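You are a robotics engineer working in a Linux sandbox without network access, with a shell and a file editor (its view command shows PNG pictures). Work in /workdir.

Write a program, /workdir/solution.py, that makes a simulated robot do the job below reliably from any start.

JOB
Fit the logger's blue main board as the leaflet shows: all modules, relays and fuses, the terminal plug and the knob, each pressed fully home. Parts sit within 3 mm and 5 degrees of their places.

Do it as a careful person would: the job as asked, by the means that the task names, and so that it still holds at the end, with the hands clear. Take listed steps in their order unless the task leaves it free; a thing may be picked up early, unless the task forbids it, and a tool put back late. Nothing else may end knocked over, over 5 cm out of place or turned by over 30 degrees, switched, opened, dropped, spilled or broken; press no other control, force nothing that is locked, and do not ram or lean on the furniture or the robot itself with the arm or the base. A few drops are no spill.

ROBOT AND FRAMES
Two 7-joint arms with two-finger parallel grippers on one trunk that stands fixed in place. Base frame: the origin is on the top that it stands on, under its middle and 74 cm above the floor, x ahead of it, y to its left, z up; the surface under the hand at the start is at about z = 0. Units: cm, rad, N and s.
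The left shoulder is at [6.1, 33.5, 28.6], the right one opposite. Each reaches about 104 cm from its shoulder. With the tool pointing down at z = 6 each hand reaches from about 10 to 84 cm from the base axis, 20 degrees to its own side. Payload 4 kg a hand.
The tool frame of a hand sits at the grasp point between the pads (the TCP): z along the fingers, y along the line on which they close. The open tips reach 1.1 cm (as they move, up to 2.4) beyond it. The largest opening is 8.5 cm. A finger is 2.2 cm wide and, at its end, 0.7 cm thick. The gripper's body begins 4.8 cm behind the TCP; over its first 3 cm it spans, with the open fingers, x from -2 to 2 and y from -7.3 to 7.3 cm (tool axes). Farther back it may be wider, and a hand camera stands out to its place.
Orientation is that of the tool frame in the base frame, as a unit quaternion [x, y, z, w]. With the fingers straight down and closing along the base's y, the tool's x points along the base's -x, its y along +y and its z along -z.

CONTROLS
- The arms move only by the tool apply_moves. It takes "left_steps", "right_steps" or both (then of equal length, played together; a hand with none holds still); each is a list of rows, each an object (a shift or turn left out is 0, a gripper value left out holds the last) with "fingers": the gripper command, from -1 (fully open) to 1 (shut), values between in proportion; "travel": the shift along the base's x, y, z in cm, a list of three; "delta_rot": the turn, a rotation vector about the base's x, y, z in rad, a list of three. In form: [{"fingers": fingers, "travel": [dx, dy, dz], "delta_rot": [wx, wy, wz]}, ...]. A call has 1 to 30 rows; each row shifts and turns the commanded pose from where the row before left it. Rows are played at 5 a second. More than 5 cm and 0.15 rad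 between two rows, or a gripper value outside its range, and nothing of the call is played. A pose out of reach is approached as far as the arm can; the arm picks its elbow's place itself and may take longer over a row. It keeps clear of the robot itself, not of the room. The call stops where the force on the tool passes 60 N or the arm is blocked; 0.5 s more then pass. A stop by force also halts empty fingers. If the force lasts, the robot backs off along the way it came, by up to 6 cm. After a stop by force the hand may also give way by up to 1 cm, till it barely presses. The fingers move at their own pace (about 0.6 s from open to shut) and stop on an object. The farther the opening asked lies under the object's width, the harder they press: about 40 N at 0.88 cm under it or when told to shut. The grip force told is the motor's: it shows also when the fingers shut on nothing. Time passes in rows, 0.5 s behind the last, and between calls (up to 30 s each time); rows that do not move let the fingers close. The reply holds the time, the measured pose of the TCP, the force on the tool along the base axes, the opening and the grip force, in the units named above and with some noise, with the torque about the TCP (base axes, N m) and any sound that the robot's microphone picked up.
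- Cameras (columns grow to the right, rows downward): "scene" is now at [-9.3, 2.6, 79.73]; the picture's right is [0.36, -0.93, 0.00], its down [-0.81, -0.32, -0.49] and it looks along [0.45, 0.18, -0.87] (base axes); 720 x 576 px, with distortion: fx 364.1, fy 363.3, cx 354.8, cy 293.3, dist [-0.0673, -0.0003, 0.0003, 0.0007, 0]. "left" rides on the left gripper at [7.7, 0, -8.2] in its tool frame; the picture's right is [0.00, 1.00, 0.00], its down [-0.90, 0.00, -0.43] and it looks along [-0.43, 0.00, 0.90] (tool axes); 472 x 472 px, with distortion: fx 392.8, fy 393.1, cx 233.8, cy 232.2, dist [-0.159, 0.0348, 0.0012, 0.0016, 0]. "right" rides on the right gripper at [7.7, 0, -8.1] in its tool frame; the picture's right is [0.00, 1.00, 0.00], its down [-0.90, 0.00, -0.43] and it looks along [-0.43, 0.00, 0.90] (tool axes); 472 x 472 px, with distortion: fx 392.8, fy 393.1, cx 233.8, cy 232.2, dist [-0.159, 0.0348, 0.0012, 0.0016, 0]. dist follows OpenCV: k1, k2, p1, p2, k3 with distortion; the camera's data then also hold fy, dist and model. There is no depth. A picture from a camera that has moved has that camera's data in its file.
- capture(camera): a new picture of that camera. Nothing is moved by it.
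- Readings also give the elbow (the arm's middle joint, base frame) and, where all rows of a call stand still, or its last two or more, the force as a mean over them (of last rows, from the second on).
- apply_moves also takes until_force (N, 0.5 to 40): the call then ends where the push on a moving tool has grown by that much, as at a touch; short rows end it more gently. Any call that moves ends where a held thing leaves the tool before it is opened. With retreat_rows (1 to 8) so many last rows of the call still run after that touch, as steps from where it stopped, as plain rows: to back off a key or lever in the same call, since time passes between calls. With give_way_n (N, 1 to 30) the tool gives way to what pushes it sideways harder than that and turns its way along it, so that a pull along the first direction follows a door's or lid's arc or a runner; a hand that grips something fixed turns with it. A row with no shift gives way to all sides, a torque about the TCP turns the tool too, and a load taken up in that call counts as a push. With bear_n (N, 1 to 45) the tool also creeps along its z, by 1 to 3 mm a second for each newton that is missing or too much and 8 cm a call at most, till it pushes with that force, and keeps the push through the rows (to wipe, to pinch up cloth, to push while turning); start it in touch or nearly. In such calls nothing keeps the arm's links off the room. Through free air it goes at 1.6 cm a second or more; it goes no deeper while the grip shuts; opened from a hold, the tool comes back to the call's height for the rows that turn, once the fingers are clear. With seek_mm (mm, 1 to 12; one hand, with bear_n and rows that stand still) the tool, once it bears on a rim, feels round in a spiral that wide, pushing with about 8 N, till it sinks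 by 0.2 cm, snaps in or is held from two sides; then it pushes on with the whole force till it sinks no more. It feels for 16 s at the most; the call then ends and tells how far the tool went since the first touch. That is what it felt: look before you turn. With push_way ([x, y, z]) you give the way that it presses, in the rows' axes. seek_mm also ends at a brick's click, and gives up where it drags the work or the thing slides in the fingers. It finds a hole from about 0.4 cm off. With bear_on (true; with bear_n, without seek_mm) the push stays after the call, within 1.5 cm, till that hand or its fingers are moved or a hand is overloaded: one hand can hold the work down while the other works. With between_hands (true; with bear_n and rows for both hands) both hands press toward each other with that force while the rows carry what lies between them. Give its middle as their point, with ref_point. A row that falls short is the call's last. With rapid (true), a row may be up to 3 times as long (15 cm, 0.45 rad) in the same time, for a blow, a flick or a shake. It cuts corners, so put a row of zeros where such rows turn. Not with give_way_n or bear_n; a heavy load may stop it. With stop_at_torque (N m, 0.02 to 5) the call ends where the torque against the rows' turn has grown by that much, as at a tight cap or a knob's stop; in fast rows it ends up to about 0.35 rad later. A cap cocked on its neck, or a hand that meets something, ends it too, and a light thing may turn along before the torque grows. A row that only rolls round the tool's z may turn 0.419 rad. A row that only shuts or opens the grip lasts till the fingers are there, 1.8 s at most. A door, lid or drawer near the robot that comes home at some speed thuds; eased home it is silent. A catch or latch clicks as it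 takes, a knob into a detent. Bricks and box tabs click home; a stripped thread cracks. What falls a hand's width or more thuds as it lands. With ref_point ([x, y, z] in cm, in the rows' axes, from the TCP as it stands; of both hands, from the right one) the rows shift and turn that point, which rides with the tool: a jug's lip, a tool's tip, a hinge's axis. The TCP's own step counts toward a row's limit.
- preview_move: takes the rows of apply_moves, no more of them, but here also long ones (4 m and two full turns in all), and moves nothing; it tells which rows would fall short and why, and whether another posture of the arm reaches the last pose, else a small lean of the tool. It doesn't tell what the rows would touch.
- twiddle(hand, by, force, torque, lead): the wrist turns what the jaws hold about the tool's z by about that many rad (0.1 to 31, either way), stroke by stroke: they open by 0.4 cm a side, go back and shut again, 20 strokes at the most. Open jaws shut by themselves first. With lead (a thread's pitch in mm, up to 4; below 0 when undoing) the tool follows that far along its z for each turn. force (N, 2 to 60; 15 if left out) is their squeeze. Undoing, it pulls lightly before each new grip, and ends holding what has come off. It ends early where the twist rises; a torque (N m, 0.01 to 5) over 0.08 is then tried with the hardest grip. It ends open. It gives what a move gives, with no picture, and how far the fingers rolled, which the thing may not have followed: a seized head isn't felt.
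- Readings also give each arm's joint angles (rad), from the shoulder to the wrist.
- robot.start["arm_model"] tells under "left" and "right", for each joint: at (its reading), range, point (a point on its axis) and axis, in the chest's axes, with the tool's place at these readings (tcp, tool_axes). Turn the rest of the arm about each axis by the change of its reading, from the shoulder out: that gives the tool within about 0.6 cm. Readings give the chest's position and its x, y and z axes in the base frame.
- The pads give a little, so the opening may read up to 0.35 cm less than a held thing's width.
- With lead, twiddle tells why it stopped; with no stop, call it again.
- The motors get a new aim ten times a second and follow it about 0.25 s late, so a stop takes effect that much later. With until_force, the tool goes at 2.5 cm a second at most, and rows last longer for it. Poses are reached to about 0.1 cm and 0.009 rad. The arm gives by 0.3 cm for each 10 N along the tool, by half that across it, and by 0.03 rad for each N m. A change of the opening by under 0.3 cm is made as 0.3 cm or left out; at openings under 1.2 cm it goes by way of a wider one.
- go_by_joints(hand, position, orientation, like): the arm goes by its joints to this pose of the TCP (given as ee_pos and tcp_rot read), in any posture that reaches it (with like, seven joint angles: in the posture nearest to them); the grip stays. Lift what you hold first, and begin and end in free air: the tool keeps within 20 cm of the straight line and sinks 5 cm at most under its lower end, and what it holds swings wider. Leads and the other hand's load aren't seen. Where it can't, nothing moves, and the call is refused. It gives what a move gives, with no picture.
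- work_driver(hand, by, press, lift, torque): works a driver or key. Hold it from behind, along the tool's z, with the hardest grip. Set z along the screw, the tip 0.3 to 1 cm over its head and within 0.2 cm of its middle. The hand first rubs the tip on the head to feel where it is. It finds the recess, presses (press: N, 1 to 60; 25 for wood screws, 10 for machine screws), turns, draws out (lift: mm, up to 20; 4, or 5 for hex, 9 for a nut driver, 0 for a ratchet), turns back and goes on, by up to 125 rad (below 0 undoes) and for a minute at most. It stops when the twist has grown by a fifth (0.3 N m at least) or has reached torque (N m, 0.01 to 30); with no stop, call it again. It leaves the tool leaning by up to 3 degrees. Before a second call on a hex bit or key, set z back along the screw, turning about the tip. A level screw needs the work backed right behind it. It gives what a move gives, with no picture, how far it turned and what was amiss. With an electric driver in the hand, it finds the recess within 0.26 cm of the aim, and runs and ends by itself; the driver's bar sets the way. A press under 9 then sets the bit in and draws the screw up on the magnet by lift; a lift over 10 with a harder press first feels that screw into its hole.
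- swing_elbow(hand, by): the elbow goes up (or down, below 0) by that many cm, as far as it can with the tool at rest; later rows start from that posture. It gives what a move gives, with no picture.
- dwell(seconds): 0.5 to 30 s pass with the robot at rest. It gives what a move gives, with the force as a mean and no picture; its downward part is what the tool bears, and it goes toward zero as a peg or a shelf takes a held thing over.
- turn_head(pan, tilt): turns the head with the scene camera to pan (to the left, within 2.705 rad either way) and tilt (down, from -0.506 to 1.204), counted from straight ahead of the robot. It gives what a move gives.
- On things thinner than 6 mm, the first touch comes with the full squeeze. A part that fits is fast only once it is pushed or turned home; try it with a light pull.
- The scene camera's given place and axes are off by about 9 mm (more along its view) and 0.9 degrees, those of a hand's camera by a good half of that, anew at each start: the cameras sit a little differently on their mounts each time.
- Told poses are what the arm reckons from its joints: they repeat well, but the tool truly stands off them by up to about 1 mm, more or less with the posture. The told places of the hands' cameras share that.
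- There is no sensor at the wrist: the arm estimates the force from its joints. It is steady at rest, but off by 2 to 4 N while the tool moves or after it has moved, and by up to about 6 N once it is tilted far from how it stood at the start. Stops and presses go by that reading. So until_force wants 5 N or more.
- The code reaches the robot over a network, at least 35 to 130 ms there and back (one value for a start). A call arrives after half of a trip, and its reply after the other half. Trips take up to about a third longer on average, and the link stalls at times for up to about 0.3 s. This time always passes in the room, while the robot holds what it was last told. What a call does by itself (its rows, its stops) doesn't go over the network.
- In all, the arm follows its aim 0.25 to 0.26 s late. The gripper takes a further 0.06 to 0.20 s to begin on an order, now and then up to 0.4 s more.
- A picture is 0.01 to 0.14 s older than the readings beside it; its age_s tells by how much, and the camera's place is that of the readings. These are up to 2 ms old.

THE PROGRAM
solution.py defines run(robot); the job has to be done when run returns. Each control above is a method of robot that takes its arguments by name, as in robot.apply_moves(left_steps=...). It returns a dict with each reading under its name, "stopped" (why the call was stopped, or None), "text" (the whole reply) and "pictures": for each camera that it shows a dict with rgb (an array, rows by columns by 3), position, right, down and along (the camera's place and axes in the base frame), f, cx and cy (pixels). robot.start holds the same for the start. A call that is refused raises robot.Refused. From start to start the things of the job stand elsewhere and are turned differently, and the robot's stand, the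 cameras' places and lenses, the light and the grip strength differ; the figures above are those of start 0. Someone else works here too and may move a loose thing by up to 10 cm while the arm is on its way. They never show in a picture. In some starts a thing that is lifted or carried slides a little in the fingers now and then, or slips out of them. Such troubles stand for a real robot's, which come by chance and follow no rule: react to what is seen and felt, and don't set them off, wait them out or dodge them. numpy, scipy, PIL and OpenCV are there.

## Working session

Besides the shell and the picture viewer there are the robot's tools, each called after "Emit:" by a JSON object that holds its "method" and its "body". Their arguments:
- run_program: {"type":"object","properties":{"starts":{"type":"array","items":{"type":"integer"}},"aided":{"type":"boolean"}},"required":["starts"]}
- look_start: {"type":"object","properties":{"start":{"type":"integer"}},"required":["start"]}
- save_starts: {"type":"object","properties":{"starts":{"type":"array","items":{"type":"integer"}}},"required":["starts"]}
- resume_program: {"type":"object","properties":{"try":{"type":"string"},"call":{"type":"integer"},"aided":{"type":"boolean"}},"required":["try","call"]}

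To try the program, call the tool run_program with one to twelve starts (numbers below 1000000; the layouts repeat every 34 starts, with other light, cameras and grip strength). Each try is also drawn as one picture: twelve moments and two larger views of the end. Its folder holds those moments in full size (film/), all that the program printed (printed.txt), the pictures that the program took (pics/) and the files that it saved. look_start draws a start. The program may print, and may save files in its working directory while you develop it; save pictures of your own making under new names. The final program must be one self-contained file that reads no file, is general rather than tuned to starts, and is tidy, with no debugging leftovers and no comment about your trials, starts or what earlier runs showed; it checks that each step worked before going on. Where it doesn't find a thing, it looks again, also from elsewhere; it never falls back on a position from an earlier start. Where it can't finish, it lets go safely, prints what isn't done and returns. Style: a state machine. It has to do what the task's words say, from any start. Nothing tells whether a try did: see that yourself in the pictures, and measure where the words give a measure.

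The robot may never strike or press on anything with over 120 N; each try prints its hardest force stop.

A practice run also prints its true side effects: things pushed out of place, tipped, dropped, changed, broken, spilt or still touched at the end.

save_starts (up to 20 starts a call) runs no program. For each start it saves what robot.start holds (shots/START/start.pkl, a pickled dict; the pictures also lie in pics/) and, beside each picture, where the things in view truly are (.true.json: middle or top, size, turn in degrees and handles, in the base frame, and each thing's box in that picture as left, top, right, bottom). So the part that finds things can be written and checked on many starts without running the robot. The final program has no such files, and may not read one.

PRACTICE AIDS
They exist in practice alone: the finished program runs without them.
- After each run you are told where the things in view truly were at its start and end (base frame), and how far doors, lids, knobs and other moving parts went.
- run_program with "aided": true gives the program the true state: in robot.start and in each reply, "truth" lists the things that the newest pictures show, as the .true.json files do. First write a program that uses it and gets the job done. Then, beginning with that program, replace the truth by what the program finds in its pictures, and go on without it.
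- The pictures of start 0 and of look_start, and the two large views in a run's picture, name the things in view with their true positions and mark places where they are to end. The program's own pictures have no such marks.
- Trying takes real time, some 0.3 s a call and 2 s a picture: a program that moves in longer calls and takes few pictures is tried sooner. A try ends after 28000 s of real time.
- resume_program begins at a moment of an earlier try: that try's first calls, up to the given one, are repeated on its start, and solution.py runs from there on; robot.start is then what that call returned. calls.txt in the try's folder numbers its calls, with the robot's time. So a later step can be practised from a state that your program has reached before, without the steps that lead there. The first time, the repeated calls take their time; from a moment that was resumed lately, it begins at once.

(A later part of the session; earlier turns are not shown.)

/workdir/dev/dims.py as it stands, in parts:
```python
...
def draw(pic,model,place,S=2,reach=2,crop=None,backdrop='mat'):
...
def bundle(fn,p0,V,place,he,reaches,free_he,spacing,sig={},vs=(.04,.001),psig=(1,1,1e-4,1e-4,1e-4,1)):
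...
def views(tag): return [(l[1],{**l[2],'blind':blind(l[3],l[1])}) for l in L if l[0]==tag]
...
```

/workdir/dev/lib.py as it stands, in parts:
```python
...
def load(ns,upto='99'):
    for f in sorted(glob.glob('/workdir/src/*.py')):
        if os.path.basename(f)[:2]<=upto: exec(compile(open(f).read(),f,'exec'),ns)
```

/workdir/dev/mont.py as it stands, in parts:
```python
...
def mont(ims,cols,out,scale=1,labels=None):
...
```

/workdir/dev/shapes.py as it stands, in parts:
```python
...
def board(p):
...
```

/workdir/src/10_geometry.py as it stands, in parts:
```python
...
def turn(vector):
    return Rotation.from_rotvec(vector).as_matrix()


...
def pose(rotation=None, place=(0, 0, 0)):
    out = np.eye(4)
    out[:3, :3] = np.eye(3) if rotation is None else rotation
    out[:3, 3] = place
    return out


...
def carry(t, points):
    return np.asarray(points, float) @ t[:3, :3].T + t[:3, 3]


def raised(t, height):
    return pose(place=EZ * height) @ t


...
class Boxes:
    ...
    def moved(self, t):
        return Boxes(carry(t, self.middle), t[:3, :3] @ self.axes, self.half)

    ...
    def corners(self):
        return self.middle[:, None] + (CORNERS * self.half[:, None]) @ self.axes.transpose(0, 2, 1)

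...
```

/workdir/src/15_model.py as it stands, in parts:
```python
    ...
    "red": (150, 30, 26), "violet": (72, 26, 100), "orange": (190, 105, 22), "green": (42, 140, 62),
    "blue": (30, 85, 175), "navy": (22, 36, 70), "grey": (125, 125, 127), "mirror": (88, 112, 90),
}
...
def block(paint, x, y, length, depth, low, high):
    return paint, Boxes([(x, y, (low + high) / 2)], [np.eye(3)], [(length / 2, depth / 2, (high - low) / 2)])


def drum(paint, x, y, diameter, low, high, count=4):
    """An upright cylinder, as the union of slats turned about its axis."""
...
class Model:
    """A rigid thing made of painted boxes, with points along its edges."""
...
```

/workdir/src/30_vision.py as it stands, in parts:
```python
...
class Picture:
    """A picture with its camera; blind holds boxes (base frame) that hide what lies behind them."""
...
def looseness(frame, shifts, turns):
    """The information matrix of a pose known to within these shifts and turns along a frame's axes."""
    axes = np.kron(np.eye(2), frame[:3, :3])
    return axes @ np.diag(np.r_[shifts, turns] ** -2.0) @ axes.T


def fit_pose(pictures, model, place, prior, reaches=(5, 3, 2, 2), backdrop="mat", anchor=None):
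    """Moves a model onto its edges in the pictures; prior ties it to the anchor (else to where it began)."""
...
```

```bash
cd /workdir; cat dev/lib.py dev/gather.py dev/base.py dev/mont.py dev/shapes.py dev/dims.py solution.py
```

```text
import glob,os
def load(ns,upto='99'):
    for f in sorted(glob.glob('/workdir/src/*.py')):
        if os.path.basename(f)[:2]<=upto: exec(compile(open(f).read(),f,'exec'),ns)
import sys,pickle,time
sys.path.insert(0,'/workdir/dev')
import lib; lib.load(globals(),'49')
from base import look_pose
ALL=pickle.load(open('/workdir/dev/allt.pkl','rb'))
class G:
    def __init__(s,robot,layout):
        s.r=robot;s.last=robot.start;s.log=[]
        s.C={h:Chain(robot.start['arm_model'][h],np.array(robot.start['chest position'])) for h in('left','right')}
        s.T={}
        for t in ALL[layout]: s.T[t['name']+('2' if t['name'] in s.T else '')]=t
        bs=[Boxes.of([(69,200,-200,200,0,200),(-100,200,62,200,0,200)])]
        for n,t in s.T.items():
            F=flat_pose(*t['centre'][:2],np.radians(t['yaw']));sx,sy,sz=t['size']
            if 'leaflet' in n: bs.append(Boxes.of([(-21,21,0,33,-15,0)]).grown(1).moved(F@pose(turn(EX*.95),(0,-9.65,0))))
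            else:
                if t['tilt']>45: sy,sz=sz,sy
                bs.append(Boxes.of([(-sx/2,sx/2,-sy/2,sy/2,0,sz)]).moved(F))
        s.boxes=Boxes.join(bs)
    def q(s,h): return np.array(s.last[h+'_joint angles'])
    def space(s,h):
        o='left' if h=='right' else 'right';P,_,T=s.C[o].forward(s.q(o))
        balls=np.vstack([np.c_[s.C[o].balls(P)[0],LIMBS[:,3]],s.C[o].column,[[*carry(T[0],(1,0,-8)),10]]])
        return Space(s.C[h],s.boxes,balls)
    def goq(s,h,goal):
        t=time.time();path=Router(s.space(h),hand_boxes(s.last[h+'_width'],.8)).route(s.q(h),goal)
        if path is None: print('no route');return False
        print('route',len(path),'%.1f'%(time.time()-t))
        for w in path:
            for q in between(s.q(h),w,1.0)[1:]:
                T=s.C[h].tool_pose(q)
                try: s.last=s.r.go_by_joints(hand=h,position=T[:3,3].tolist(),orientation=Rotation.from_matrix(T[:3,:3]).as_quat().tolist(),like=q.tolist())
                except s.r.Refused as e: print('REF',e);return False
                if s.last['stopped']: print('STOP',s.last['stopped'])
        return True
    def options(s,h,T):
        sp=s.space(h);sh=hand_boxes(s.last[h+'_width'],1.)
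        if sp.hand_gap(T,sh)[0]<=0: return None
        Q,c=sp.postures([T],sh)
        if not len(Q): return None
        c=c+.5*np.abs(Q-s.q(h)).max(1);return c.min(),Q[c.argmin()]
    def view(s,h,target,along,dist,tag,hints=None):
        a=unit(np.array(along,float));best=[]
        for d in hints or ([EZ,-EZ,np.cross(a,EZ),-np.cross(a,EZ)] if abs(a[2])<.99 else [EX,EY,-EX,-EY]):
            p,R=look_pose(target,a,d,dist);o=s.options(h,pose(R,p))
            if o: best.append(o)
        if not best: print('no view',tag);return
        if s.goq(h,min(best,key=lambda o:o[0])[1]): s.cap(h,tag)
    def cap(s,h,tag):
        o=s.r.capture(camera=h);s.log.append((tag,h,o['pictures'][h],{k:v for k,v in s.last.items() if k not in('pictures','text')}))
    def park(s,h):
        q=np.array([0,0,0,1.0,0,1.5,0.]);q[0]=(-.3 if h=='left' else -.3);s.goq(h,q)
    def save(s): pickle.dump(s.log,open('log.pkl','wb'))
import numpy as np, pickle, time
from scipy.spatial.transform import Rotation as Rot
def Rz(a): return Rot.from_rotvec([0,0,a]).as_matrix()
DOWN=np.diag([-1.,1,-1])
CAMP=np.array([7.7,0,-8.2]); CAMR=np.array([[0,1,0],[-.9028,0,-.4302],[-.4302,0,.9028]]).T
def look_pose(target,along,down_hint,dist):
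    a=np.array(along,float);a/=np.linalg.norm(a)
    d=np.array(down_hint,float);d-=a*(d@a);d/=np.linalg.norm(d)
    r=np.cross(d,a); Rc=np.stack([r,d,a],1); R=Rc@CAMR.T
    R=Rot.from_matrix(R).as_matrix()
    return np.array(target)-a*dist-R@CAMP,R
class B:
    def __init__(s,robot):
        s.r=robot;s.last=robot.start;s.log=[]
    def pose(s,h): return np.array(s.last[h+'_ee_pos']),Rot.from_quat(s.last[h+'_tcp_rot']).as_matrix()
    def move(s,h,p,R=None,f=None,step=4.,rstep=.14,**kw):
        p0,R0=s.pose(h)
        if R is None:R=R0
        d=np.array(p)-p0;w=Rot.from_matrix(R@R0.T).as_rotvec()
        n=max(1,int(np.ceil(max(np.linalg.norm(d)/step,np.linalg.norm(w)/rstep))))
        row={'travel':(d/n).tolist(),'delta_rot':(w/n).tolist()}
        if f is not None: row['fingers']=f
        k=n
        while k>0:
            s.last=s.r.apply_moves(**{h+'_steps':[row]*min(k,30)},**kw);k-=30
            if s.last['stopped']: print('STOP',s.last['stopped']);break
        p1,R1=s.pose(h)
        print(h,'->',np.round(p,2),'err',np.round(p1-p,2),np.round(Rot.from_matrix(R1@R.T).as_rotvec(),3),'t',s.last['time'],'pics',list(s.last.get('pictures',{})))
        return s.last
    def cap(s,c,tag=''):
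        o=s.r.capture(camera=c); s.log.append((tag,c,o)); return o
    def save(s,n='log.pkl'): pickle.dump(s.log,open(n,'wb'))
import sys,pickle,cv2,numpy as np
def mont(ims,cols,out,scale=1,labels=None):
    ims=[cv2.resize(i,None,fx=scale,fy=scale,interpolation=cv2.INTER_CUBIC) if scale!=1 else i.copy() for i in ims]
    H=max(i.shape[0] for i in ims);W=max(i.shape[1] for i in ims)
    ims=[np.pad(i,((0,H-i.shape[0]),(0,W-i.shape[1]),(0,0))) for i in ims]
    if labels:
        for i,l in zip(ims,labels): cv2.putText(i,str(l),(4,16),0,.5,(255,255,0),1)
    while len(ims)%cols: ims.append(ims[0]*0)
    cv2.imwrite(out,np.vstack([np.hstack(ims[i:i+cols]) for i in range(0,len(ims),cols)])[:,:,::-1])
# parametrised models for dimension fitting
def socket(paint,x,y,l,d,z0,z1,rim):
    return [block(paint,x,y,l,d,z0,z1),block('hole',x,y,l-2*rim,d-2*rim,z1-.01,z1+.002)]
def board(p):
    z=p['z'];o=[block('steel',0,0,24.4,15.4,0,p['zb']),block('board',0,0,p['L'],p['W'],z-.16,z)]
    for n in('di','co','dr','sh','k1','k2'):
        for s,k in((1,'a'),(-1,'b')): o+=socket('black',p[n+'x'],p[n+'y']+s*p[n+'s'],p[n+k],p['d'],z,p['zs'],p['rim'])
    for n in('f1','f2'): o+=[block('white',p[n+'x'],p['fy'],p['fl'],p['fd'],z,p['zf']),block('hole',p[n+'x'],p['fy'],p['fl']-2*p['frx'],p['fd']-2*p['fry'],p['zf']-.01,p['zf']+.002)]
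    for n in('p1','p2'): o+=socket('green',p[n+'x'],p['py'],p[n+'l'],p['pd'],z,p['zp'],p['prim'])
    o+=[block('steel',p['kx'],p['ky'],p['kl'],p['kl'],z,p['zk']),drum('steel',p['kx'],p['ky'],.6,p['zk'],4.3)]
    o+=[drum('white',i*p['sx'],j*p['sy'],p['sd'],z,z+.12) for i in(-1,1) for j in(-1,1)]
    return o
board0=dict(z=1.95,zb=.6,L=22,W=13,d=.94,zs=2.75,rim=.22,dix=-6.15,diy=3.8,dis=1.36,dia=4.55,dib=2.9,cox=-6.6,coy=-1.4,cos=1.2,coa=5.3,cob=3.8,
 drx=1.4,dry=3.75,drs=1.45,dra=3.1,drb=2.05,shx=.8,shy=-1.4,shs=1.05,sha=2.47,shb=1.6,k1x=7.2,k1y=4.1,k1s=.65,k1a=2.45,k1b=1.65,k2x=7.2,k2y=-.3,k2s=.65,k2a=2.45,k2b=1.65,
 f1x=-8.6,f2x=-4.6,fy=-5.35,fl=2.1,fd=.85,zf=2.7,frx=.3,fry=.33,p1x=.2,p2x=1.53,py=-5.3,p1l=1.5,p2l=1.03,pd=1.27,zp=2.7,prim=.22,kx=7.5,ky=-4.4,kl=1.3,zk=2.7,sx=10.45,sy=5.95,sd=.55)
import sys,pickle;sys.path.insert(0,'/workdir/dev')
import lib; lib.load(globals(),'39')
exec(open('/workdir/dev/shapes.py').read())
from mont import mont
np.set_printoptions(precision=3,suppress=True,linewidth=150)
def draw(pic,model,place,S=2,reach=2,crop=None,backdrop='mat'):
    im=cv2.resize((255*np.clip(pic.rgb/220,0,1)**.7).astype(np.uint8),None,fx=S,fy=S,interpolation=cv2.INTER_CUBIC)
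    e=measure_edges(pic,model,place,reach,backdrop)
    for p,o,w in zip(pic.project(e.points),e.offset,e.weight):
        cv2.circle(im,tuple(np.round(((p+.5)*S-.5)*8).astype(int)),6,(255,255,0) if w>.1 and abs(o)<.8 else (255,0,0),-1,8,3)
    if crop:
        c=np.round(pic.project(carry(place,model.middle))*S).astype(int)
        im=np.pad(im,((crop,crop),(crop,crop),(0,0)));c=np.clip(c,0,None);im=im[c[1]:c[1]+2*crop,c[0]:c[0]+2*crop]
    return im
def bundle(fn,p0,V,place,he,reaches,free_he,spacing,sig={},vs=(.04,.001),psig=(1,1,1e-4,1e-4,1e-4,1)):
    names=list(p0);x=np.array([p0[n] for n in names],float);x0=x.copy();cams=list(he);E=np.zeros((len(V),6));he={k:v.copy() for k,v in he.items()}
    for reach in reaches:
        P=dict(zip(names,x));m=Model(fn(P),spacing);mid=carry(place,m.middle)
        loc=m.boxes._along_axes(m.points)-np.einsum('bi,bij->bj',m.boxes.middle,m.boxes.axes)
        own=np.sort(np.abs(np.abs(loc)-m.boxes.half),2)[:,:,:2].sum(2)+np.maximum(np.abs(loc)-m.boxes.half,0).sum(2);own=own.argmin(1)
        u=loc[np.arange(len(own)),own]/m.boxes.half[own];D=[]
        for n in names:
            b=Boxes.join(b for _,b in fn({**P,n:P[n]+1e-3}))
            D.append((b.middle[own]+np.einsum('nij,nj->ni',b.axes[own],u*b.half[own])-m.points)/1e-3@place[:3,:3].T)
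        D=np.array(D);N=len(x)+6+6*len(cams)+6*len(V);A=[];r=[];w=[];pics=[]
        for j,(h,d) in enumerate(V):
            pic=Picture(d,he[h],blind=d.get('blind',Boxes()));pic.pose=nudge(E[j],mid)@pic.pose;pics.append(pic)
            e=measure_edges(pic,m,place,reach);a=np.zeros((len(e.offset),N));ix=e.index.astype(int)
            a[:,:len(x)]=np.einsum('pni,ni->np',D[:,ix],e.slope);k=len(x)
            a[:,k:k+6]=np.c_[e.slope,np.cross(e.points-mid,e.slope)];k+=6
            R=pic.pose[:3,:3];c=k+6*cams.index(h);a[:,c:c+6]=-np.c_[e.slope@R,np.cross(e.points-pic.eye,e.slope)@R];k+=6*len(cams)
            a[:,k+6*j:k+6*j+6]=-a[:,len(x):len(x)+6];A.append(a);r.append(e.offset);w.append(e.weight)
        A=np.vstack(A);r=np.concatenate(r);w=np.concatenate(w)
        pr=np.r_[[sig.get(n,.15) for n in names],psig,np.tile([1,1,1,.1,.1,.1] if free_he else [1e-5]*6,len(cams)),np.tile([vs[0]]*3+[vs[1]]*3,len(V))]**-2.
        cur=np.r_[x-x0,np.zeros(6+6*len(cams)),E.ravel()];s=np.zeros(N)
        for wd in reach*np.array([1,.6,.35,.25,.25]):
            t=w/(1+((r-A@s)/wd)**2)**2;H=A.T@(A*t[:,None])+np.diag(pr);s=np.linalg.solve(H,A.T@(r*t)-pr*cur)
        x+=s[:len(x)];k=len(x);place=nudge(s[k:k+6],mid)@place;k+=6
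        for h in cams: he[h]=he[h]@nudge(s[k:k+6]);k+=6
        E+=s[k:].reshape(-1,6)
    print('res',np.median(np.abs(r-A@s)[w>.3]),'inl',((np.abs(r-A@s)<.8)&(w>.1)).mean(),'E',E.std(0))
    sd=np.sqrt(np.diag(np.linalg.inv(H)))
    print(' '.join('%s=%.3f%s'%(n,v,'?' if e>.03 else '') for n,v,e in zip(names,x,sd)))
    print('place',place[:3,3],np.degrees(turn_vector(place[:3,:3])))
    return dict(zip(names,x)),place,he,pics,Model(fn(dict(zip(names,x))),spacing)
def blind(st,h):
    lib.load(globals(),'49') if 'hand_boxes' not in globals() else None
    T=pose(Rotation.from_quat(st[h+'_tcp_rot']).as_matrix(),st[h+'_ee_pos'])
    return hand_boxes(st[h+'_width'],.25)[:8].moved(T)
L=pickle.load(open('/workdir/runs/009_start4/log.pkl','rb'))
def views(tag): return [(l[1],{**l[2],'blind':blind(l[3],l[1])}) for l in L if l[0]==tag]
if __name__=='__main__':
    V=views('board');he={'left':np.eye(4),'right':np.eye(4)};B=flat_pose(29.7,1.8,np.radians(-85));m=Model(board(board0),.25)
    for h in he:
        X=[]
        for hh,d in V:
            if hh!=h: continue
            pic=Picture(d,he[h],blind=d['blind']);f=fit_pose([pic],m,B,looseness(B,[1]*3,[.05]*3),(12,10,8,5,3,2));print(h,round(f.support,2),end=';')
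            if f.support>.5: X.append(difference(inverse(pic.told)@B@inverse(f.place)@pic.pose,np.eye(4)));he[h]=nudge(np.median(X,0))
    p,B,he,pics,m=bundle(board,board0,V,B,he,(5,4,3,2,2,2,2),True,.2)
    for h in he: print(h,difference(he[h],np.eye(4)))
    pickle.dump((p,B,he),open('/workdir/dev/board.pkl','wb'))
    mont([draw(pics[i],m,B) for i in(1,7)],2,'/workdir/viz/a.png')
import sys
sys.path.insert(0,'/workdir/dev')
from gather import *
def run(robot):
    g=G(robot,4)
    g.last=robot.apply_moves(left_steps=[{'travel':[-2,0,3]}]*3,right_steps=[{'travel':[-2,0,3]}]*3)
    g.park('left')
    c=np.array(g.T['blue main board']['centre'])
    for h in('right','left'):
        g.view(h,c,[0,0,-1],27,'board')
        for al,off in(([0,0,-1],[0,-6,0]),([0,0,-1],[0,6,0]),([.7,0,-1],[0,6,0]),([.7,0,-1],[0,-6,0]),([0,.8,-1],[0,-4,0]),([0,-.8,-1],[0,4,0]),([-.4,0,-1],[-3,0,0]),([1,0,-.5],[-4,-5,0]),([1,0,-.5],[-4,5,0])):
            g.view(h,c+off,al,18,'board')
        names=['orange relay','green terminal plug','red driver module','purple shunt module','silver knob'] if h=='right' else ['display module','controller module','red blade fuse','fuse stand']
        for n in names:
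            t=g.T[n];c2=np.array(t['centre']);y=np.radians(t['yaw'])
            g.view(h,c2,[0,0,-1],14.5,n)
            for k in range(4):
                g.view(h,c2,level(y+k*np.pi/2+.15)-EZ*.62,16,n)
        g.park(h)
    for pan in(-.7,0,.7):
        g.last=robot.turn_head(pan=pan,tilt=1.1);print(list(g.last['pictures']));g.cap('scene','scene')
    g.save()
```

View /workdir/start0/pics/000_scene.png

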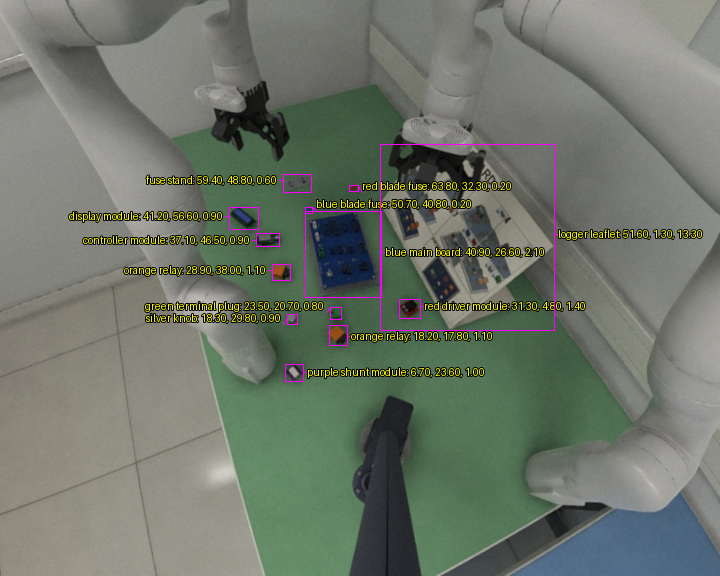

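```bash
cd /workdir; cat > /tmp/v1.py <<'E'
import sys,pickle;sys.path.insert(0,'/workdir/dev')
from mont import mont
import numpy as np
L=pickle.load(open('/workdir/runs/009_start4/log.pkl','rb'))
print([(l[0],l[1]) for l in L])
ims=[];lab=[]
for l in L:
    if l[0] not in('board','scene'):
        ims.append(np.ascontiguousarray(l[2]['rgb'][116:356,116:356]));lab.append(l[0][:12])
mont(ims,8,'/workdir/viz/a.png',1,lab)
E
python3 /tmp/v1.py; head -c 2500 dev/ov.txt; cat shots/0/pics/*scene.true.json 2>/dev/null | head -50; ls shots/0 shots/0/*
```

```text
[('board', 'right'), ('board', 'right'), ('board', 'right'), ('board', 'right'), ('board', 'right'), ('board', 'right'), ('board', 'right'), ('board', 'right'), ('board', 'right'), ('orange relay', 'right'), ('orange relay', 'right'), ('orange relay', 'right'), ('orange relay', 'right'), ('green terminal plug', 'right'), ('green terminal plug', 'right'), ('green terminal plug', 'right'), ('red driver module', 'right'), ('red driver module', 'right'), ('red driver module', 'right'), ('red driver module', 'right'), ('purple shunt module', 'right'), ('purple shunt module', 'right'), ('purple shunt module', 'right'), ('purple shunt module', 'right'), ('silver knob', 'right'), ('silver knob', 'right'), ('silver knob', 'right'), ('board', 'left'), ('board', 'left'), ('board', 'left'), ('board', 'left'), ('board', 'left'), ('board', 'left'), ('board', 'left'), ('board', 'left'), ('board', 'left'), ('display module', 'left'), ('display module', 'left'), ('display module', 'left'), ('controller module', 'left'), ('controller module', 'left'), ('red blade fuse', 'left'), ('red blade fuse', 'left'), ('red blade fuse', 'left'), ('fuse stand', 'left'), ('fuse stand', 'left'), ('fuse stand', 'left'), ('scene', 'scene'), ('scene', 'scene'),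 ('scene', 'scene')]
-- 0 [39.71, 43.6, 29.43] [36.87, 7.42, 34.28] [0.37, 1.061] [-9.3   2.6  79.73] [-0.0, -0.0, 28.58]
    blue main board [40.9, 26.6, 2.1] [24.4, 15.4, 4.3] -145.0 0 []
    display module [41.2, 56.6, 0.9] [8.0, 3.6, 1.9] 70.0 0 []
    controller module [37.1, 46.5, 0.9] [6.2, 3.0, 1.8] -58.0 0 []
    red driver module [31.3, 4.8, 1.4] [3.6, 3.6, 2.7] 144.0 0 []
    purple shunt module [6.7, 23.6, 1.0] [3.0, 2.8, 2.0] 62.0 0 []
    orange relay [28.9, 38.0, 1.1] [2.8, 2.2, 3.9] -173.0 90 []
    orange relay [18.2, 17.8, 1.1] [2.8, 2.2, 3.9] 158.0 90 []
    red blade fuse [63.8, 32.3, 0.2] [1.9, 0.5, 1.9] -11.0 88 []
    blue blade fuse [50.7, 40.8, 0.2] [1.9, 0.5, 1.9] 107.0 88 []
    green terminal plug [23.5, 20.7, 0.8] [2.4, 1.5, 2.3] 40.0 90 []
    silver knob [18.3, 29.8, 0.9] [2.0, 2.0, 1.7] -160.0 0 []
    logger leaflet [51.6, 1.3, 13.3] [42.0, 19.3, 26.5] -137.0 0 []
    fuse stand [59.4, 48.8, 0.6] [4.4, 7.6, 1.2] -135.0 0 []
-- 1 [44.33, 12.16, 25.63] [45.52, -29.76, 24.6] [0.028, 1.096] [-9.09  0.19 79.47] [-0.01, -0.01, 28.58]
    blue main board [25.8, 3.4, 2.1] [24.4, 15.4, 4.3] 93.0 0 []
    display module [23.1, 33.9, 0.9] [8.0, 3.6, 1.9] 8.0 0 []
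    controller module [11.8, 20.0, 0.9] [6.2, 3.0, 1.8] -168.0 0 []
    red driver module [33.1, -30.9, 1.4] [3.6, 3.6, 2.7] -114.0 0 []
    purple shunt module [27.2, -39.2, 1.0] [3.0, 2.8, 2.0] 161.0 0 []
    orange relay [23.5, -13.1, 1.1] [2.8, 2.2, 3.9] 67.0 90 []
    orange relay [22.0, -31.3, 1.1] [2.8, 2.2, 3.9] 56.0 90 []
    red blade fuse [48.8, 31.3, 0.2] [1.9, 0.5, 1.9] 105.0 88 []
    blue blade fuse [17.1, 27.5, 0.2] [1.9, 0.5, 1.9] -79.0 88 []
    green terminal plug [16.5, -24.6, 0.8] [2.4, 1.5, 2.3] -82.0 90 []
    silver knob [22.4, -19.4, 0.9] [2.0, 2.0, 1.7] -155.0 0 []
    logger leaflet [50.4, -16.9, 13.3] [42.0, 19.3, 26.5] -89.0 0 []
    fuse stand [27.5, 26.5, 0.6] [4.4, 7.6, 1.2] -90.0 0 []
-- 2 [54.11, -4.96, 29.38] [44.95, -60.28, 25.55] [-0.339, 1.148] [-9.87 -2.15 79.14] [0.0, -0.01, 28.59]
    blue main board [18.4, -9.7, 2.1] [24.4, 15.4, 4.3] -91.0 0 []
    display module [27.4, 20.1, 0.9] [8.0, 3.6, 1.9] -21.0 0 []
    controller module [11.4, 21.9, 0.9] [6.2, 3.0, 1.8] -137.0 0 []
    red driver module [31.3, 4.0, 1.4] [3.6, 3.6, 2.7] -115.0 0 []
    purple shunt module [46.4, -27.9, 1.0] [3.0, 2.8, 2.0] -28.0 0 []
    orange relay [36.0, -13.4, 1.1] [2.8, 2.2, 3.9] -31.0 90 []
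    orange relay [17.1, -33.6, 1.1] [2.8, 2.2, 3.9] 7.0 90 []
    red blade fuse [17{"time_s": 0.0, "things": [{"name": "blue main board", "centre": [40.9, 26.6, 2.1], "size": [24.4, 15.4, 4.3], "yaw": -145.0, "tilt": 0, "foot_top_z": [0.0, 4.3], "box": [305, 211, 381, 297]}, {"name": "display module", "centre": [41.2, 56.6, 0.9], "size": [8.0, 3.6, 1.9], "yaw": 70.0, "tilt": 0, "foot_top_z": [0.0, 1.9], "box": [229, 207, 258, 229]}, {"name": "controller module", "centre": [37.1, 46.5, 0.9], "size": [6.2, 3.0, 1.8], "yaw": -58.0, "tilt": 0, "foot_top_z": [0.0, 1.8], "box": [256, 233, 279, 246]}, {"name": "red driver module", "centre": [31.3, 4.8, 1.4], "size": [3.6, 3.6, 2.7], "yaw": 144.0, "tilt": 0, "foot_top_z": [0.0, 2.7], "box": [399, 299, 420, 318]}, {"name": "purple shunt module", "centre": [6.7, 23.6, 1.0], "size": [3.0, 2.8, 2.0], "yaw": 62.0, "tilt": 0, "foot_top_z": [0.0, 2.0], "box": [285, 364, 303, 381]}, {"name": "orange relay", "centre": [28.9, 38.0, 1.1], "size": [2.8, 2.2, 3.9], "yaw": -173.0, "tilt": 90, "foot_top_z": [0.0, 2.2], "box": [272, 264, 290, 280]}, {"name": "orange relay", "centre": [18.2, 17.8, 1.1], "size": [2.8, 2.2, 3.9], "yaw": 158.0, "tilt": 90, "foot_top_z": [0.0, 2.2], "box": [329, 325, 347, 345]}, {"name": "red blade fuse", "centre": [63.8, 32.3, 0.2], "size": [1.9, 0.5, 1.9], "yaw": -11.0, "tilt": 88, "foot_top_z": [-0.1, 0.5], "box": [349, 185, 358, 191]}, {"name": "blue blade fuse", "centre": [50.7, 40.8, 0.2], "size": [1.9, 0.5, 1.9], "yaw": 107.0, "tilt": 88, "foot_top_z": [-0.1, 0.5], "box": [305, 207, 312, 213]}, {"name": "green terminal plug", "centre": [23.5, 20.7, 0.8], "size": [2.4, 1.5, 2.3], "yaw": 40.0, "tilt": 90, "foot_top_z": [0.0, 1.5], "box": [330, 307, 341, 319]}, {"name": "silver knob", "centre": [18.3, 29.8, 0.9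], "size": [2.0, 2.0, 1.7], "yaw": -160.0, "tilt": 0, "foot_top_z": [0.0, 1.7], "box": [287, 314, 297, 324]}, {"name": "logger leaflet", "centre": [51.6, 1.3, 13.3], "size": [42.0, 19.3, 26.5], "yaw": -137.0, "tilt": 0, "foot_top_z": [0.0, 26.5], "box": [380, 144, 554, 330]}, {"name": "fuse stand", "centre": [59.4, 48.8, 0.6], "size": [4.4, 7.6, 1.2], "yaw": -135.0, "tilt": 0, "foot_top_z": [0.0, 1.2], "box": [283, 174, 311, 192]}]}shots/0/start.pkl

shots/0:
pics
start.pkl

shots/0/pics:
000_left.json
000_left.png
000_left.true.json
000_right.json
000_right.png
000_right.true.json
000_scene.json
000_scene.png
000_scene.true.json
```

View /workdir/viz/a.png

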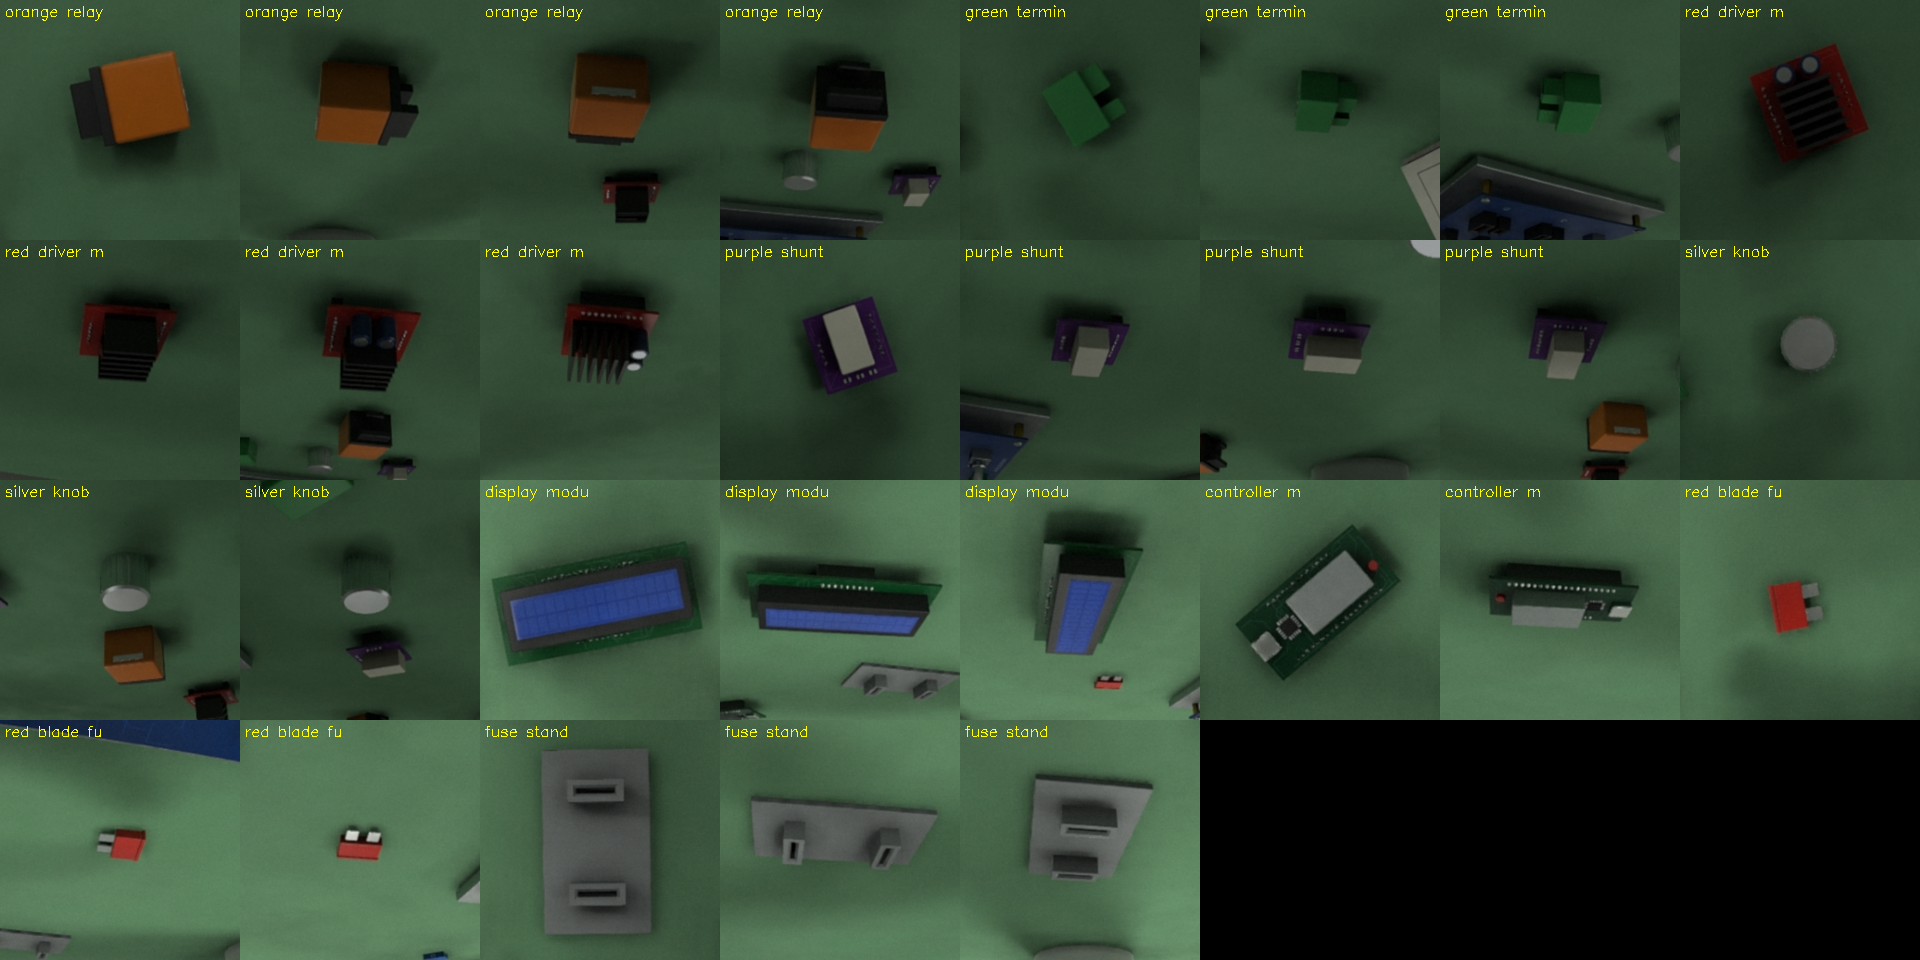

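```bash
cd /workdir; cat > /tmp/v1.py <<'E'
import sys,pickle;sys.path.insert(0,'/workdir/dev')
from mont import mont
import numpy as np
L=pickle.load(open('/workdir/runs/009_start4/log.pkl','rb'))
ims=[];lab=[]
for l in L:
    if l[0] in('orange relay','green terminal plug','red driver module','purple shunt module'):
        im=l[2]['rgb'][160:310,160:310].astype(float);im=(255*np.clip(im/150,0,1)**.7).astype(np.uint8)
        ims.append(np.ascontiguousarray(im));lab.append(l[0][:12])
mont(ims,5,'/workdir/viz/a.png',2.6,lab)
import json
A=pickle.load(open('/workdir/dev/allt.pkl','rb'))
for t in A[4]: print(t['name'],t['centre'],t['yaw'],t['tilt'],t['foot_top_z'])
E
python3 /tmp/v1.py
```

```text
blue main board [29.7, 1.8, 2.1] -85.0 0 [0.0, 4.3]
display module [35.5, 26.0, 0.9] 10.0 0 [0.0, 1.9]
controller module [38.9, 47.8, 0.9] -141.0 0 [0.0, 1.8]
red driver module [38.0, -36.2, 1.4] -69.0 0 [0.0, 2.7]
purple shunt module [25.1, -19.3, 1.0] 109.0 0 [0.0, 2.0]
orange relay [32.5, -26.6, 1.1] -168.0 90 [0.0, 2.2]
orange relay [7.7, -17.7, 1.1] -140.0 90 [0.0, 2.2]
red blade fuse [24.5, 20.1, 0.2] -80.0 88 [-0.1, 0.5]
blue blade fuse [7.8, 7.4, 0.2] 140.0 88 [-0.1, 0.5]
green terminal plug [38.7, -17.4, 0.8] -58.0 90 [0.0, 1.5]
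silver knob [32.4, -19.0, 0.9] -103.0 0 [0.0, 1.7]
logger leaflet [53.8, 2.0, 13.3] -84.0 0 [0.0, 26.5]
fuse stand [27.5, 36.5, 0.6] -90.0 0 [0.0, 1.2]
```

View /workdir/viz/a.png

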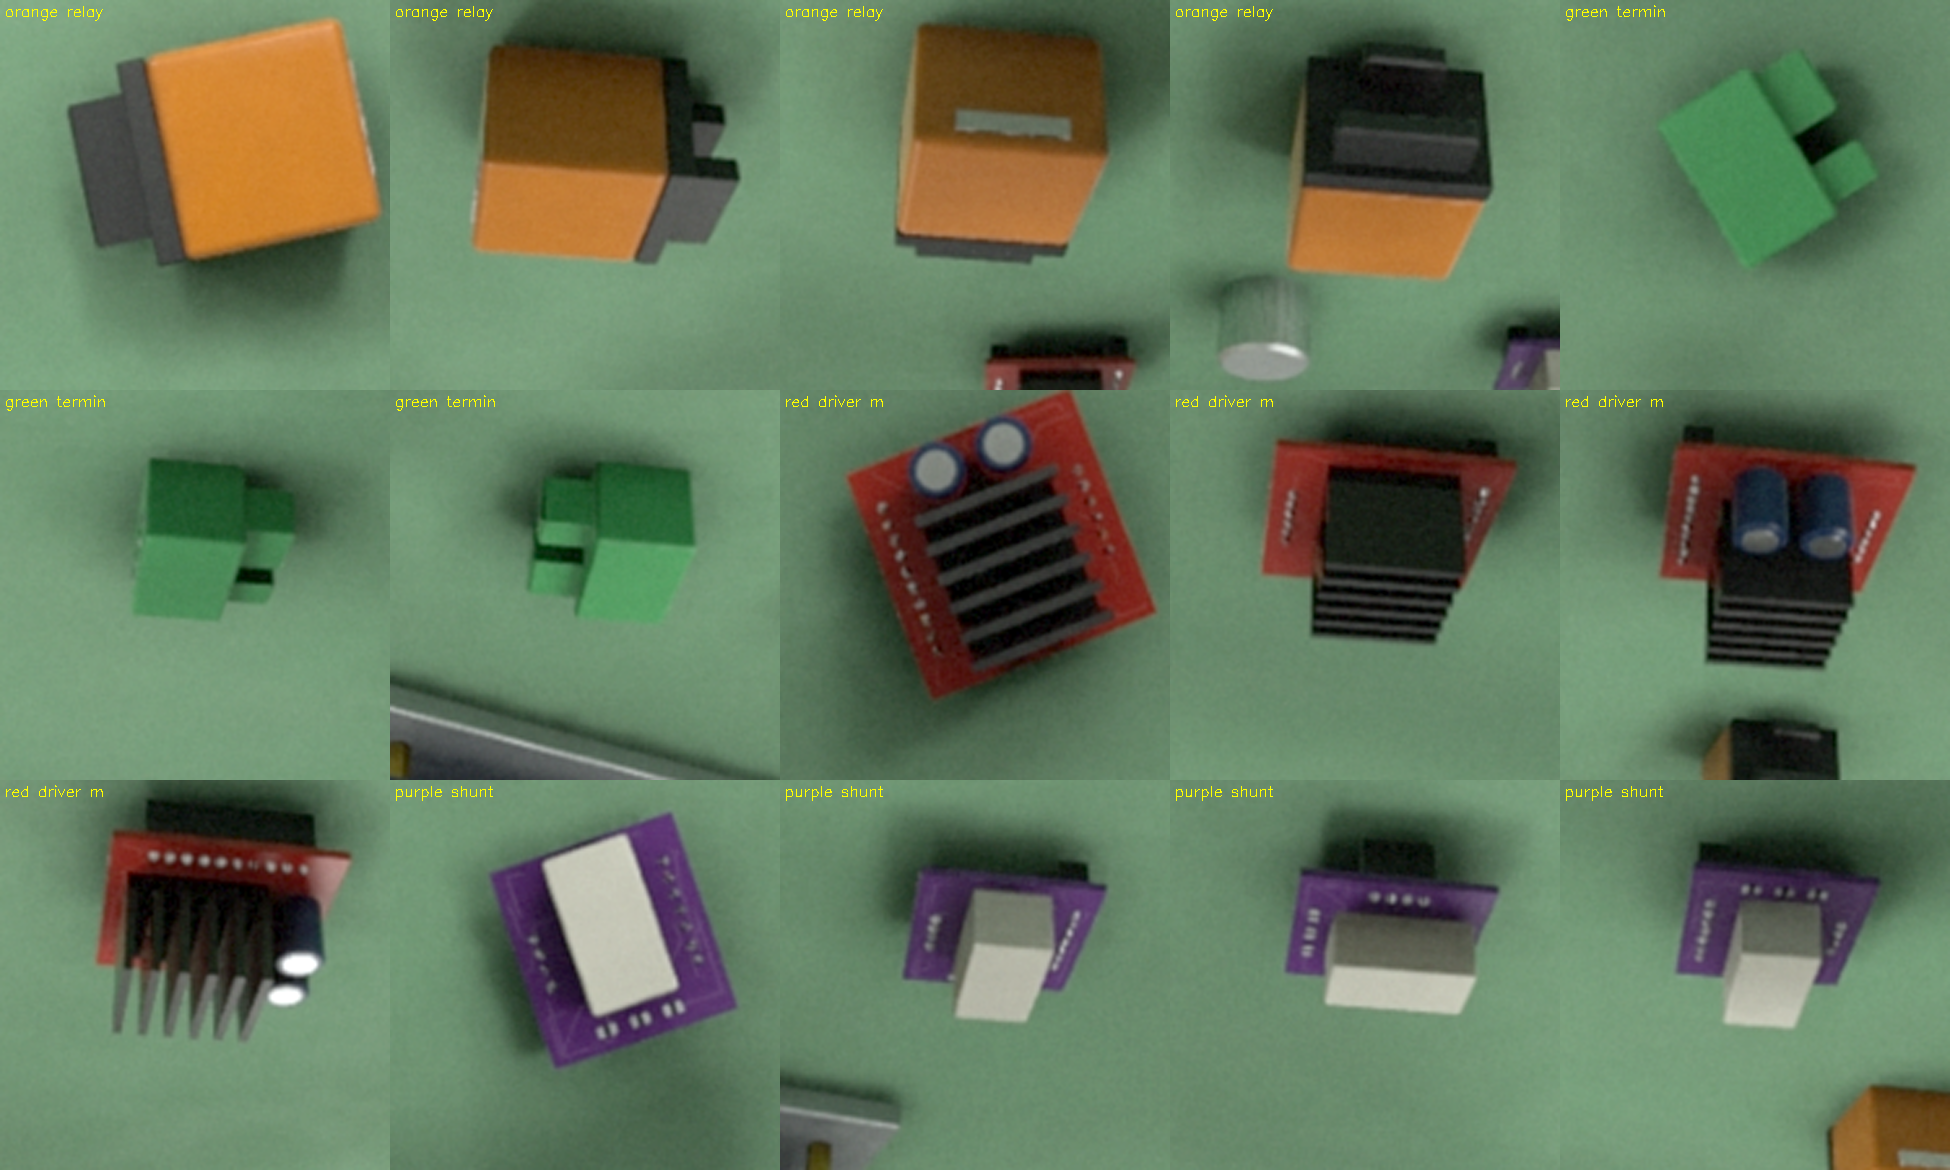

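```bash
cd /workdir; cat >> dev/shapes.py <<'E'

def tongues(p,t):
    return [block('black',0,p['s'],p['la'],p['tw'],0,t),block('black',0,-p['s'],p['lb'],p['tw'],0,t)]
def relay(p):
    return tongues(p,p['t'])+[block('black',0,0,p['L'],p['W'],p['t'],p['zb']),block('orange',0,0,p['L2'],p['W2'],p['zb'],p['H']),block('white',0,p['ly'],p['ll'],p['lw'],p['H']-.01,p['H']+.01)]
relay0=dict(s=.65,la=2.0,lb=1.2,tw=.4,t=.8,L=2.8,W=2.2,zb=1.15,L2=2.8,W2=2.2,H=3.9,ly=.6,ll=1.7,lw=.5)
def plug(p):
    return [block('green',p['xa'],0,p['la'],p['tw'],0,p['t']),block('green',p['xb'],0,p['lb'],p['tw'],0,p['t']),block('green',0,0,p['L'],p['W'],p['t'],p['H'])]
plug0=dict(xa=-.55,la=1.,xb=.75,lb=.6,tw=.8,t=.8,L=2.4,W=1.5,H=2.3)
def driver(p):
    z=p['t']+.16
    return tongues(p,p['t'])+[block('red',0,0,p['L'],p['W'],p['t'],z),block('black',p['hx'],0,5*p['hp']+p['ft'],p['hw'],z,p['hz'])]+[block('black',p['hx']+(k-2.5)*p['hp'],0,p['ft'],p['hw'],p['hz'],p['H']) for k in range(6)]+\
      [x for s in(-1,1) for x in(drum('navy',p['cx'],s*p['cy'],p['cd'],z,p['cz']),drum('steel',p['cx'],s*p['cy'],p['cd2'],p['cz']-.01,p['cz']+.02))]
driver0=dict(s=1.45,la=2.6,lb=1.6,tw=.4,t=.8,L=3.6,W=3.6,hx=-.35,hp=.43,ft=.12,hw=2.,hz=1.2,H=2.7,cx=1.3,cy=.5,cd=.8,cz=2.1,cd2=.55)
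def shunt(p):
    z=p['t']+.16
    return tongues(p,p['t'])+[block('violet',0,0,p['L'],p['W'],p['t'],z),block('white',p['rx'],0,p['rl'],p['rw'],z,p['H'])]
shunt0=dict(s=1.05,la=2.0,lb=1.1,tw=.4,t=.8,L=3.,W=2.8,rx=-.2,rl=2.2,rw=1.2,H=2.)
def display(p):
    z=p['t']+.16
    return tongues(p,p['t'])+[block('laminate',0,0,p['L'],p['W'],p['t'],z),block('black',0,p['by'],p['bl'],p['bw'],z,p['H']),block('screen',0,p['by'],p['sl'],p['sw'],p['H']-.01,p['H']+.01)]
display0=dict(s=1.35,la=4.1,lb=2.4,tw=.4,t=.8,L=8.,W=3.6,by=0,bl=7.1,bw=2.4,H=1.85,sl=6.4,sw=1.6)
def controller(p):
    z=p['t']+.16
    return tongues(p,p['t'])+[block('pine',0,0,p['L'],p['W'],p['t'],z),block('steel',p['sx'],0,p['sl'],p['sw'],z,p['H']),block('steel',p['ux'],0,p['ul'],p['uw'],z,p['uz']),drum('red',p['ex'],p['ey'],p['ed'],z,p['ez'],2)]
controller0=dict(s=1.2,la=4.8,lb=3.3,tw=.4,t=.8,L=6.2,W=3.,sx=-.6,sl=2.8,sw=1.7,H=1.75,ux=2.7,ul=.8,uw=.85,uz=1.3,ex=-2.6,ey=0.3,ed=.35,ez=1.2)
def fuse(p):
    return [block('steel',s*p['bx'],0,p['bl'],p['bw'],0,p['t']) for s in(-1,1)]+[block('red',0,0,p['L'],p['W'],p['t'],p['H']-p['ch']),block('red',0,0,p['L2'],p['W2'],p['H']-p['ch'],p['H'])]
fuse0=dict(bx=.45,bl=.52,bw=.1,t=.65,L=1.9,W=.4,H=1.9,ch=.2,L2=1.9,W2=.5)
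def knob(p):
    return [drum('mirror',0,0,p['d'],0,p['H']-.05,6),drum('steel',0,0,p['d2'],p['H']-.05,p['H'],6)]
knob0=dict(d=2.,H=1.7,d2=1.9)
def stand(p):
    return [block('grey',0,0,p['L'],p['W'],0,p['zb'])]+[x for s in(-1,1) for x in(block('grey',0,s*p['s'],p['l'],p['w'],p['zb'],p['H']),block('hole',0,s*p['s'],p['hl'],p['hw'],p['H']-.01,p['H']+.002))]
stand0=dict(L=4.4,W=7.6,zb=.3,s=2.,l=2.1,w=.85,H=1.2,hl=1.6,hw=.25)
E
sed -i 's/"navy": (22, 36, 70),/"navy": (22, 36, 70), "pine": (22, 46, 32),/' src/15_model.py
cat > dev/fitparts.py <<'E'
exec(open('/workdir/dev/dims.py').read().split("if __name__")[0])
pb,B,he=pickle.load(open('/workdir/dev/board.pkl','rb'))
A={}
for t in pickle.load(open('/workdir/dev/allt.pkl','rb'))[4]: A.setdefault(t['name'],t)
out={};ims=[]
for n,fn,p0 in(('orange relay',relay,relay0),('green terminal plug',plug,plug0),('red driver module',driver,driver0),('purple shunt module',shunt,shunt0),('display module',display,display0),('controller module',controller,controller0),('red blade fuse',fuse,fuse0),('silver knob',knob,knob0),('fuse stand',stand,stand0)):
    t=A[n];V=views(n);m=Model(fn(p0),.08);print('==',n,t['centre'],t['yaw'])
    P=pose(turn(EZ*np.radians(t['yaw']))@turn(EX*np.radians(t['tilt'])),t['centre'])@pose(place=-m.middle)
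    P=raised(P,-m.boxes.moved(P).corners()[:,:,2].min())
    pics=[Picture(d,he[h],blind=d['blind']) for h,d in V]
    f=fit_pose(pics,m,P,looseness(np.eye(4),[.3,.3,.05],[.003,.003,.05]),(8,6,4,3));print('support',f.support,carry(f.place,m.middle))
    p,P,_,pics,m=bundle(fn,p0,V,f.place,he,(4,3,3,2,2,2),False,.08,sig={k:.08 for k in p0},psig=(1,1,.01,1e-4,1e-4,1),vs=(.05,.001))
    out[n]=(p,P);ims+=[draw(pc,m,P,3 if m.radius<3 else 1.7,crop=195) for pc in pics[:4]]
    print('zmin',m.boxes.moved(P).corners()[:,:,2].min())
pickle.dump(out,open('/workdir/dev/parts.pkl','wb'))
mont(ims[:15],5,'/workdir/viz/a.png');mont(ims[15:],5,'/workdir/viz/b.png')
E
python3 dev/fitparts.py
```

```text
== orange relay [32.5, -26.6, 1.1] -168.0
support 0.517816091954023 [ 32.41  -26.488   0.947]
res 0.22985498535966598 inl 0.8804283164782868 E [0.049 0.047 0.035 0.    0.    0.   ]
s=0.624 la=1.992 lb=1.192? tw=0.391 t=0.777 L=2.757 W=2.104 zb=1.195 L2=2.759 W2=2.103 H=3.835 ly=0.669 ll=1.691? lw=0.361
place [ 32.794 -28.429   0.984] [  12.822 -121.55  -120.636]
zmin -0.10113930947368954
== green terminal plug [38.7, -17.4, 0.8] -58.0
support 0.45248868778280543 [ 38.64  -17.304   0.607]
res 0.22180451067457457 inl 0.6442307692307693 E [0.009 0.045 0.001 0.    0.    0.   ]
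xa=-0.562 la=1.011? xb=0.741 lb=0.608? tw=0.788 t=0.779 L=2.371 W=1.421 H=2.237
place [ 39.612 -16.736   0.612] [ 81.357 -45.753 -45.79 ]
zmin -0.10094899525842949
== red driver module [38.0, -36.2, 1.4] -69.0
support 0.48866498740554154 [ 37.917 -36.155   1.224]
res 0.24497484367270914 inl 0.7870595382746051 E [0.012 0.057 0.034 0.    0.    0.   ]
s=1.435 la=2.594 lb=1.600? tw=0.445 t=0.764 L=3.565 W=3.569 hx=-0.385 hp=0.410 ft=0.147 hw=1.986 hz=1.224 H=2.657 cx=1.247 cy=0.483 cd=0.761 cz=2.001 cd2=0.568
place [ 37.918 -36.202  -0.11 ] [ -0.18   -0.308 -69.225]
zmin -0.11687349162911281
== purple shunt module [25.1, -19.3, 1.0] 109.0
support 0.6184012066365008 [ 25.038 -19.238   0.876]
res 0.1698400383466251 inl 0.8992248062015504 E [0.015 0.042 0.037 0.    0.    0.   ]
s=1.060 la=1.943? lb=1.098 tw=0.422? t=0.775 L=2.974 W=2.772 rx=-0.198 rl=2.187 rw=1.189 H=1.917
place [ 25.045 -19.237  -0.098] [ -0.009  -0.273 108.453]
zmin -0.10481202373191573
== display module [35.5, 26.0, 0.9] 10.0
support 0.5838926174496645 [35.413 26.103  0.806]
res 0.16561216554862263 inl 0.7831132452981192 E [0.015 0.034 0.023 0.    0.    0.   ]
s=1.333? la=4.100? lb=2.390? tw=0.392? t=0.779 L=7.973 W=3.585 by=-0.009 bl=7.057 bw=2.340 H=1.845 sl=6.421 sw=1.519
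place [35.414 26.121 -0.12 ] [-0.262  0.076 10.149]
zmin -0.1303832445203562
== controller module [38.9, 47.8, 0.9] -141.0
support 0.6280814576634512 [38.865 47.965  0.689]
res 0.1394201475407697 inl 0.8526970954356846 E [0.012 0.032 0.006 0.    0.    0.   ]
s=1.185? la=4.846? lb=3.300? tw=0.392? t=0.803 L=6.199 W=2.997 sx=-0.600 sl=3.009 sw=1.706 H=1.739 ux=2.672 ul=0.837 uw=0.908 uz=1.282? ex=-2.628 ey=0.290 ed=0.385 ez=1.171?
place [38.85  47.929 -0.182] [  -0.094   -0.151 -140.592]
zmin -0.18731492257965945
== red blade fuse [24.5, 20.1, 0.2] -80.0
support 0.6673469387755102 [24.489 20.201  0.145]
res 0.14788725686743792 inl 0.9128787878787878 E [0.019 0.029 0.007 0.    0.    0.   ]
bx=0.463 bl=0.521 bw=0.009 t=0.647 L=1.827 W=0.404 H=1.914 ch=0.192? L2=1.919? W2=0.414?
place [25.418 20.342  0.117] [ 71.931 -60.993 -63.016]
zmin -0.06414298862579393
== silver knob [32.4, -19.0, 0.9] -103.0
support 0.4224683544303797 [ 32.318 -18.906   0.713]
res 0.3291903124818112 inl 0.7046548956661316 E [0.005 0.051 0.01  0.    0.    0.   ]
d=2.018 H=1.643 d2=1.997
place [ 32.308 -18.957  -0.13 ] [   0.007    0.014 -110.414]
zmin -0.13055218625415566
== fuse stand [27.5, 36.5, 0.6] -90.0
support 0.596395412342982 [27.435 36.521  0.497]
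res 0.2792789110640338 inl 0.8642659279778393 E [0.034 0.038 0.012 0.    0.    0.   ]
L=4.364 W=7.535 zb=0.281 s=1.982 l=2.145 w=0.846 H=1.206 hl=1.671? hw=0.218
place [27.453 36.535 -0.099] [ -0.051   0.155 -90.   ]
zmin -0.11001833726185538
```

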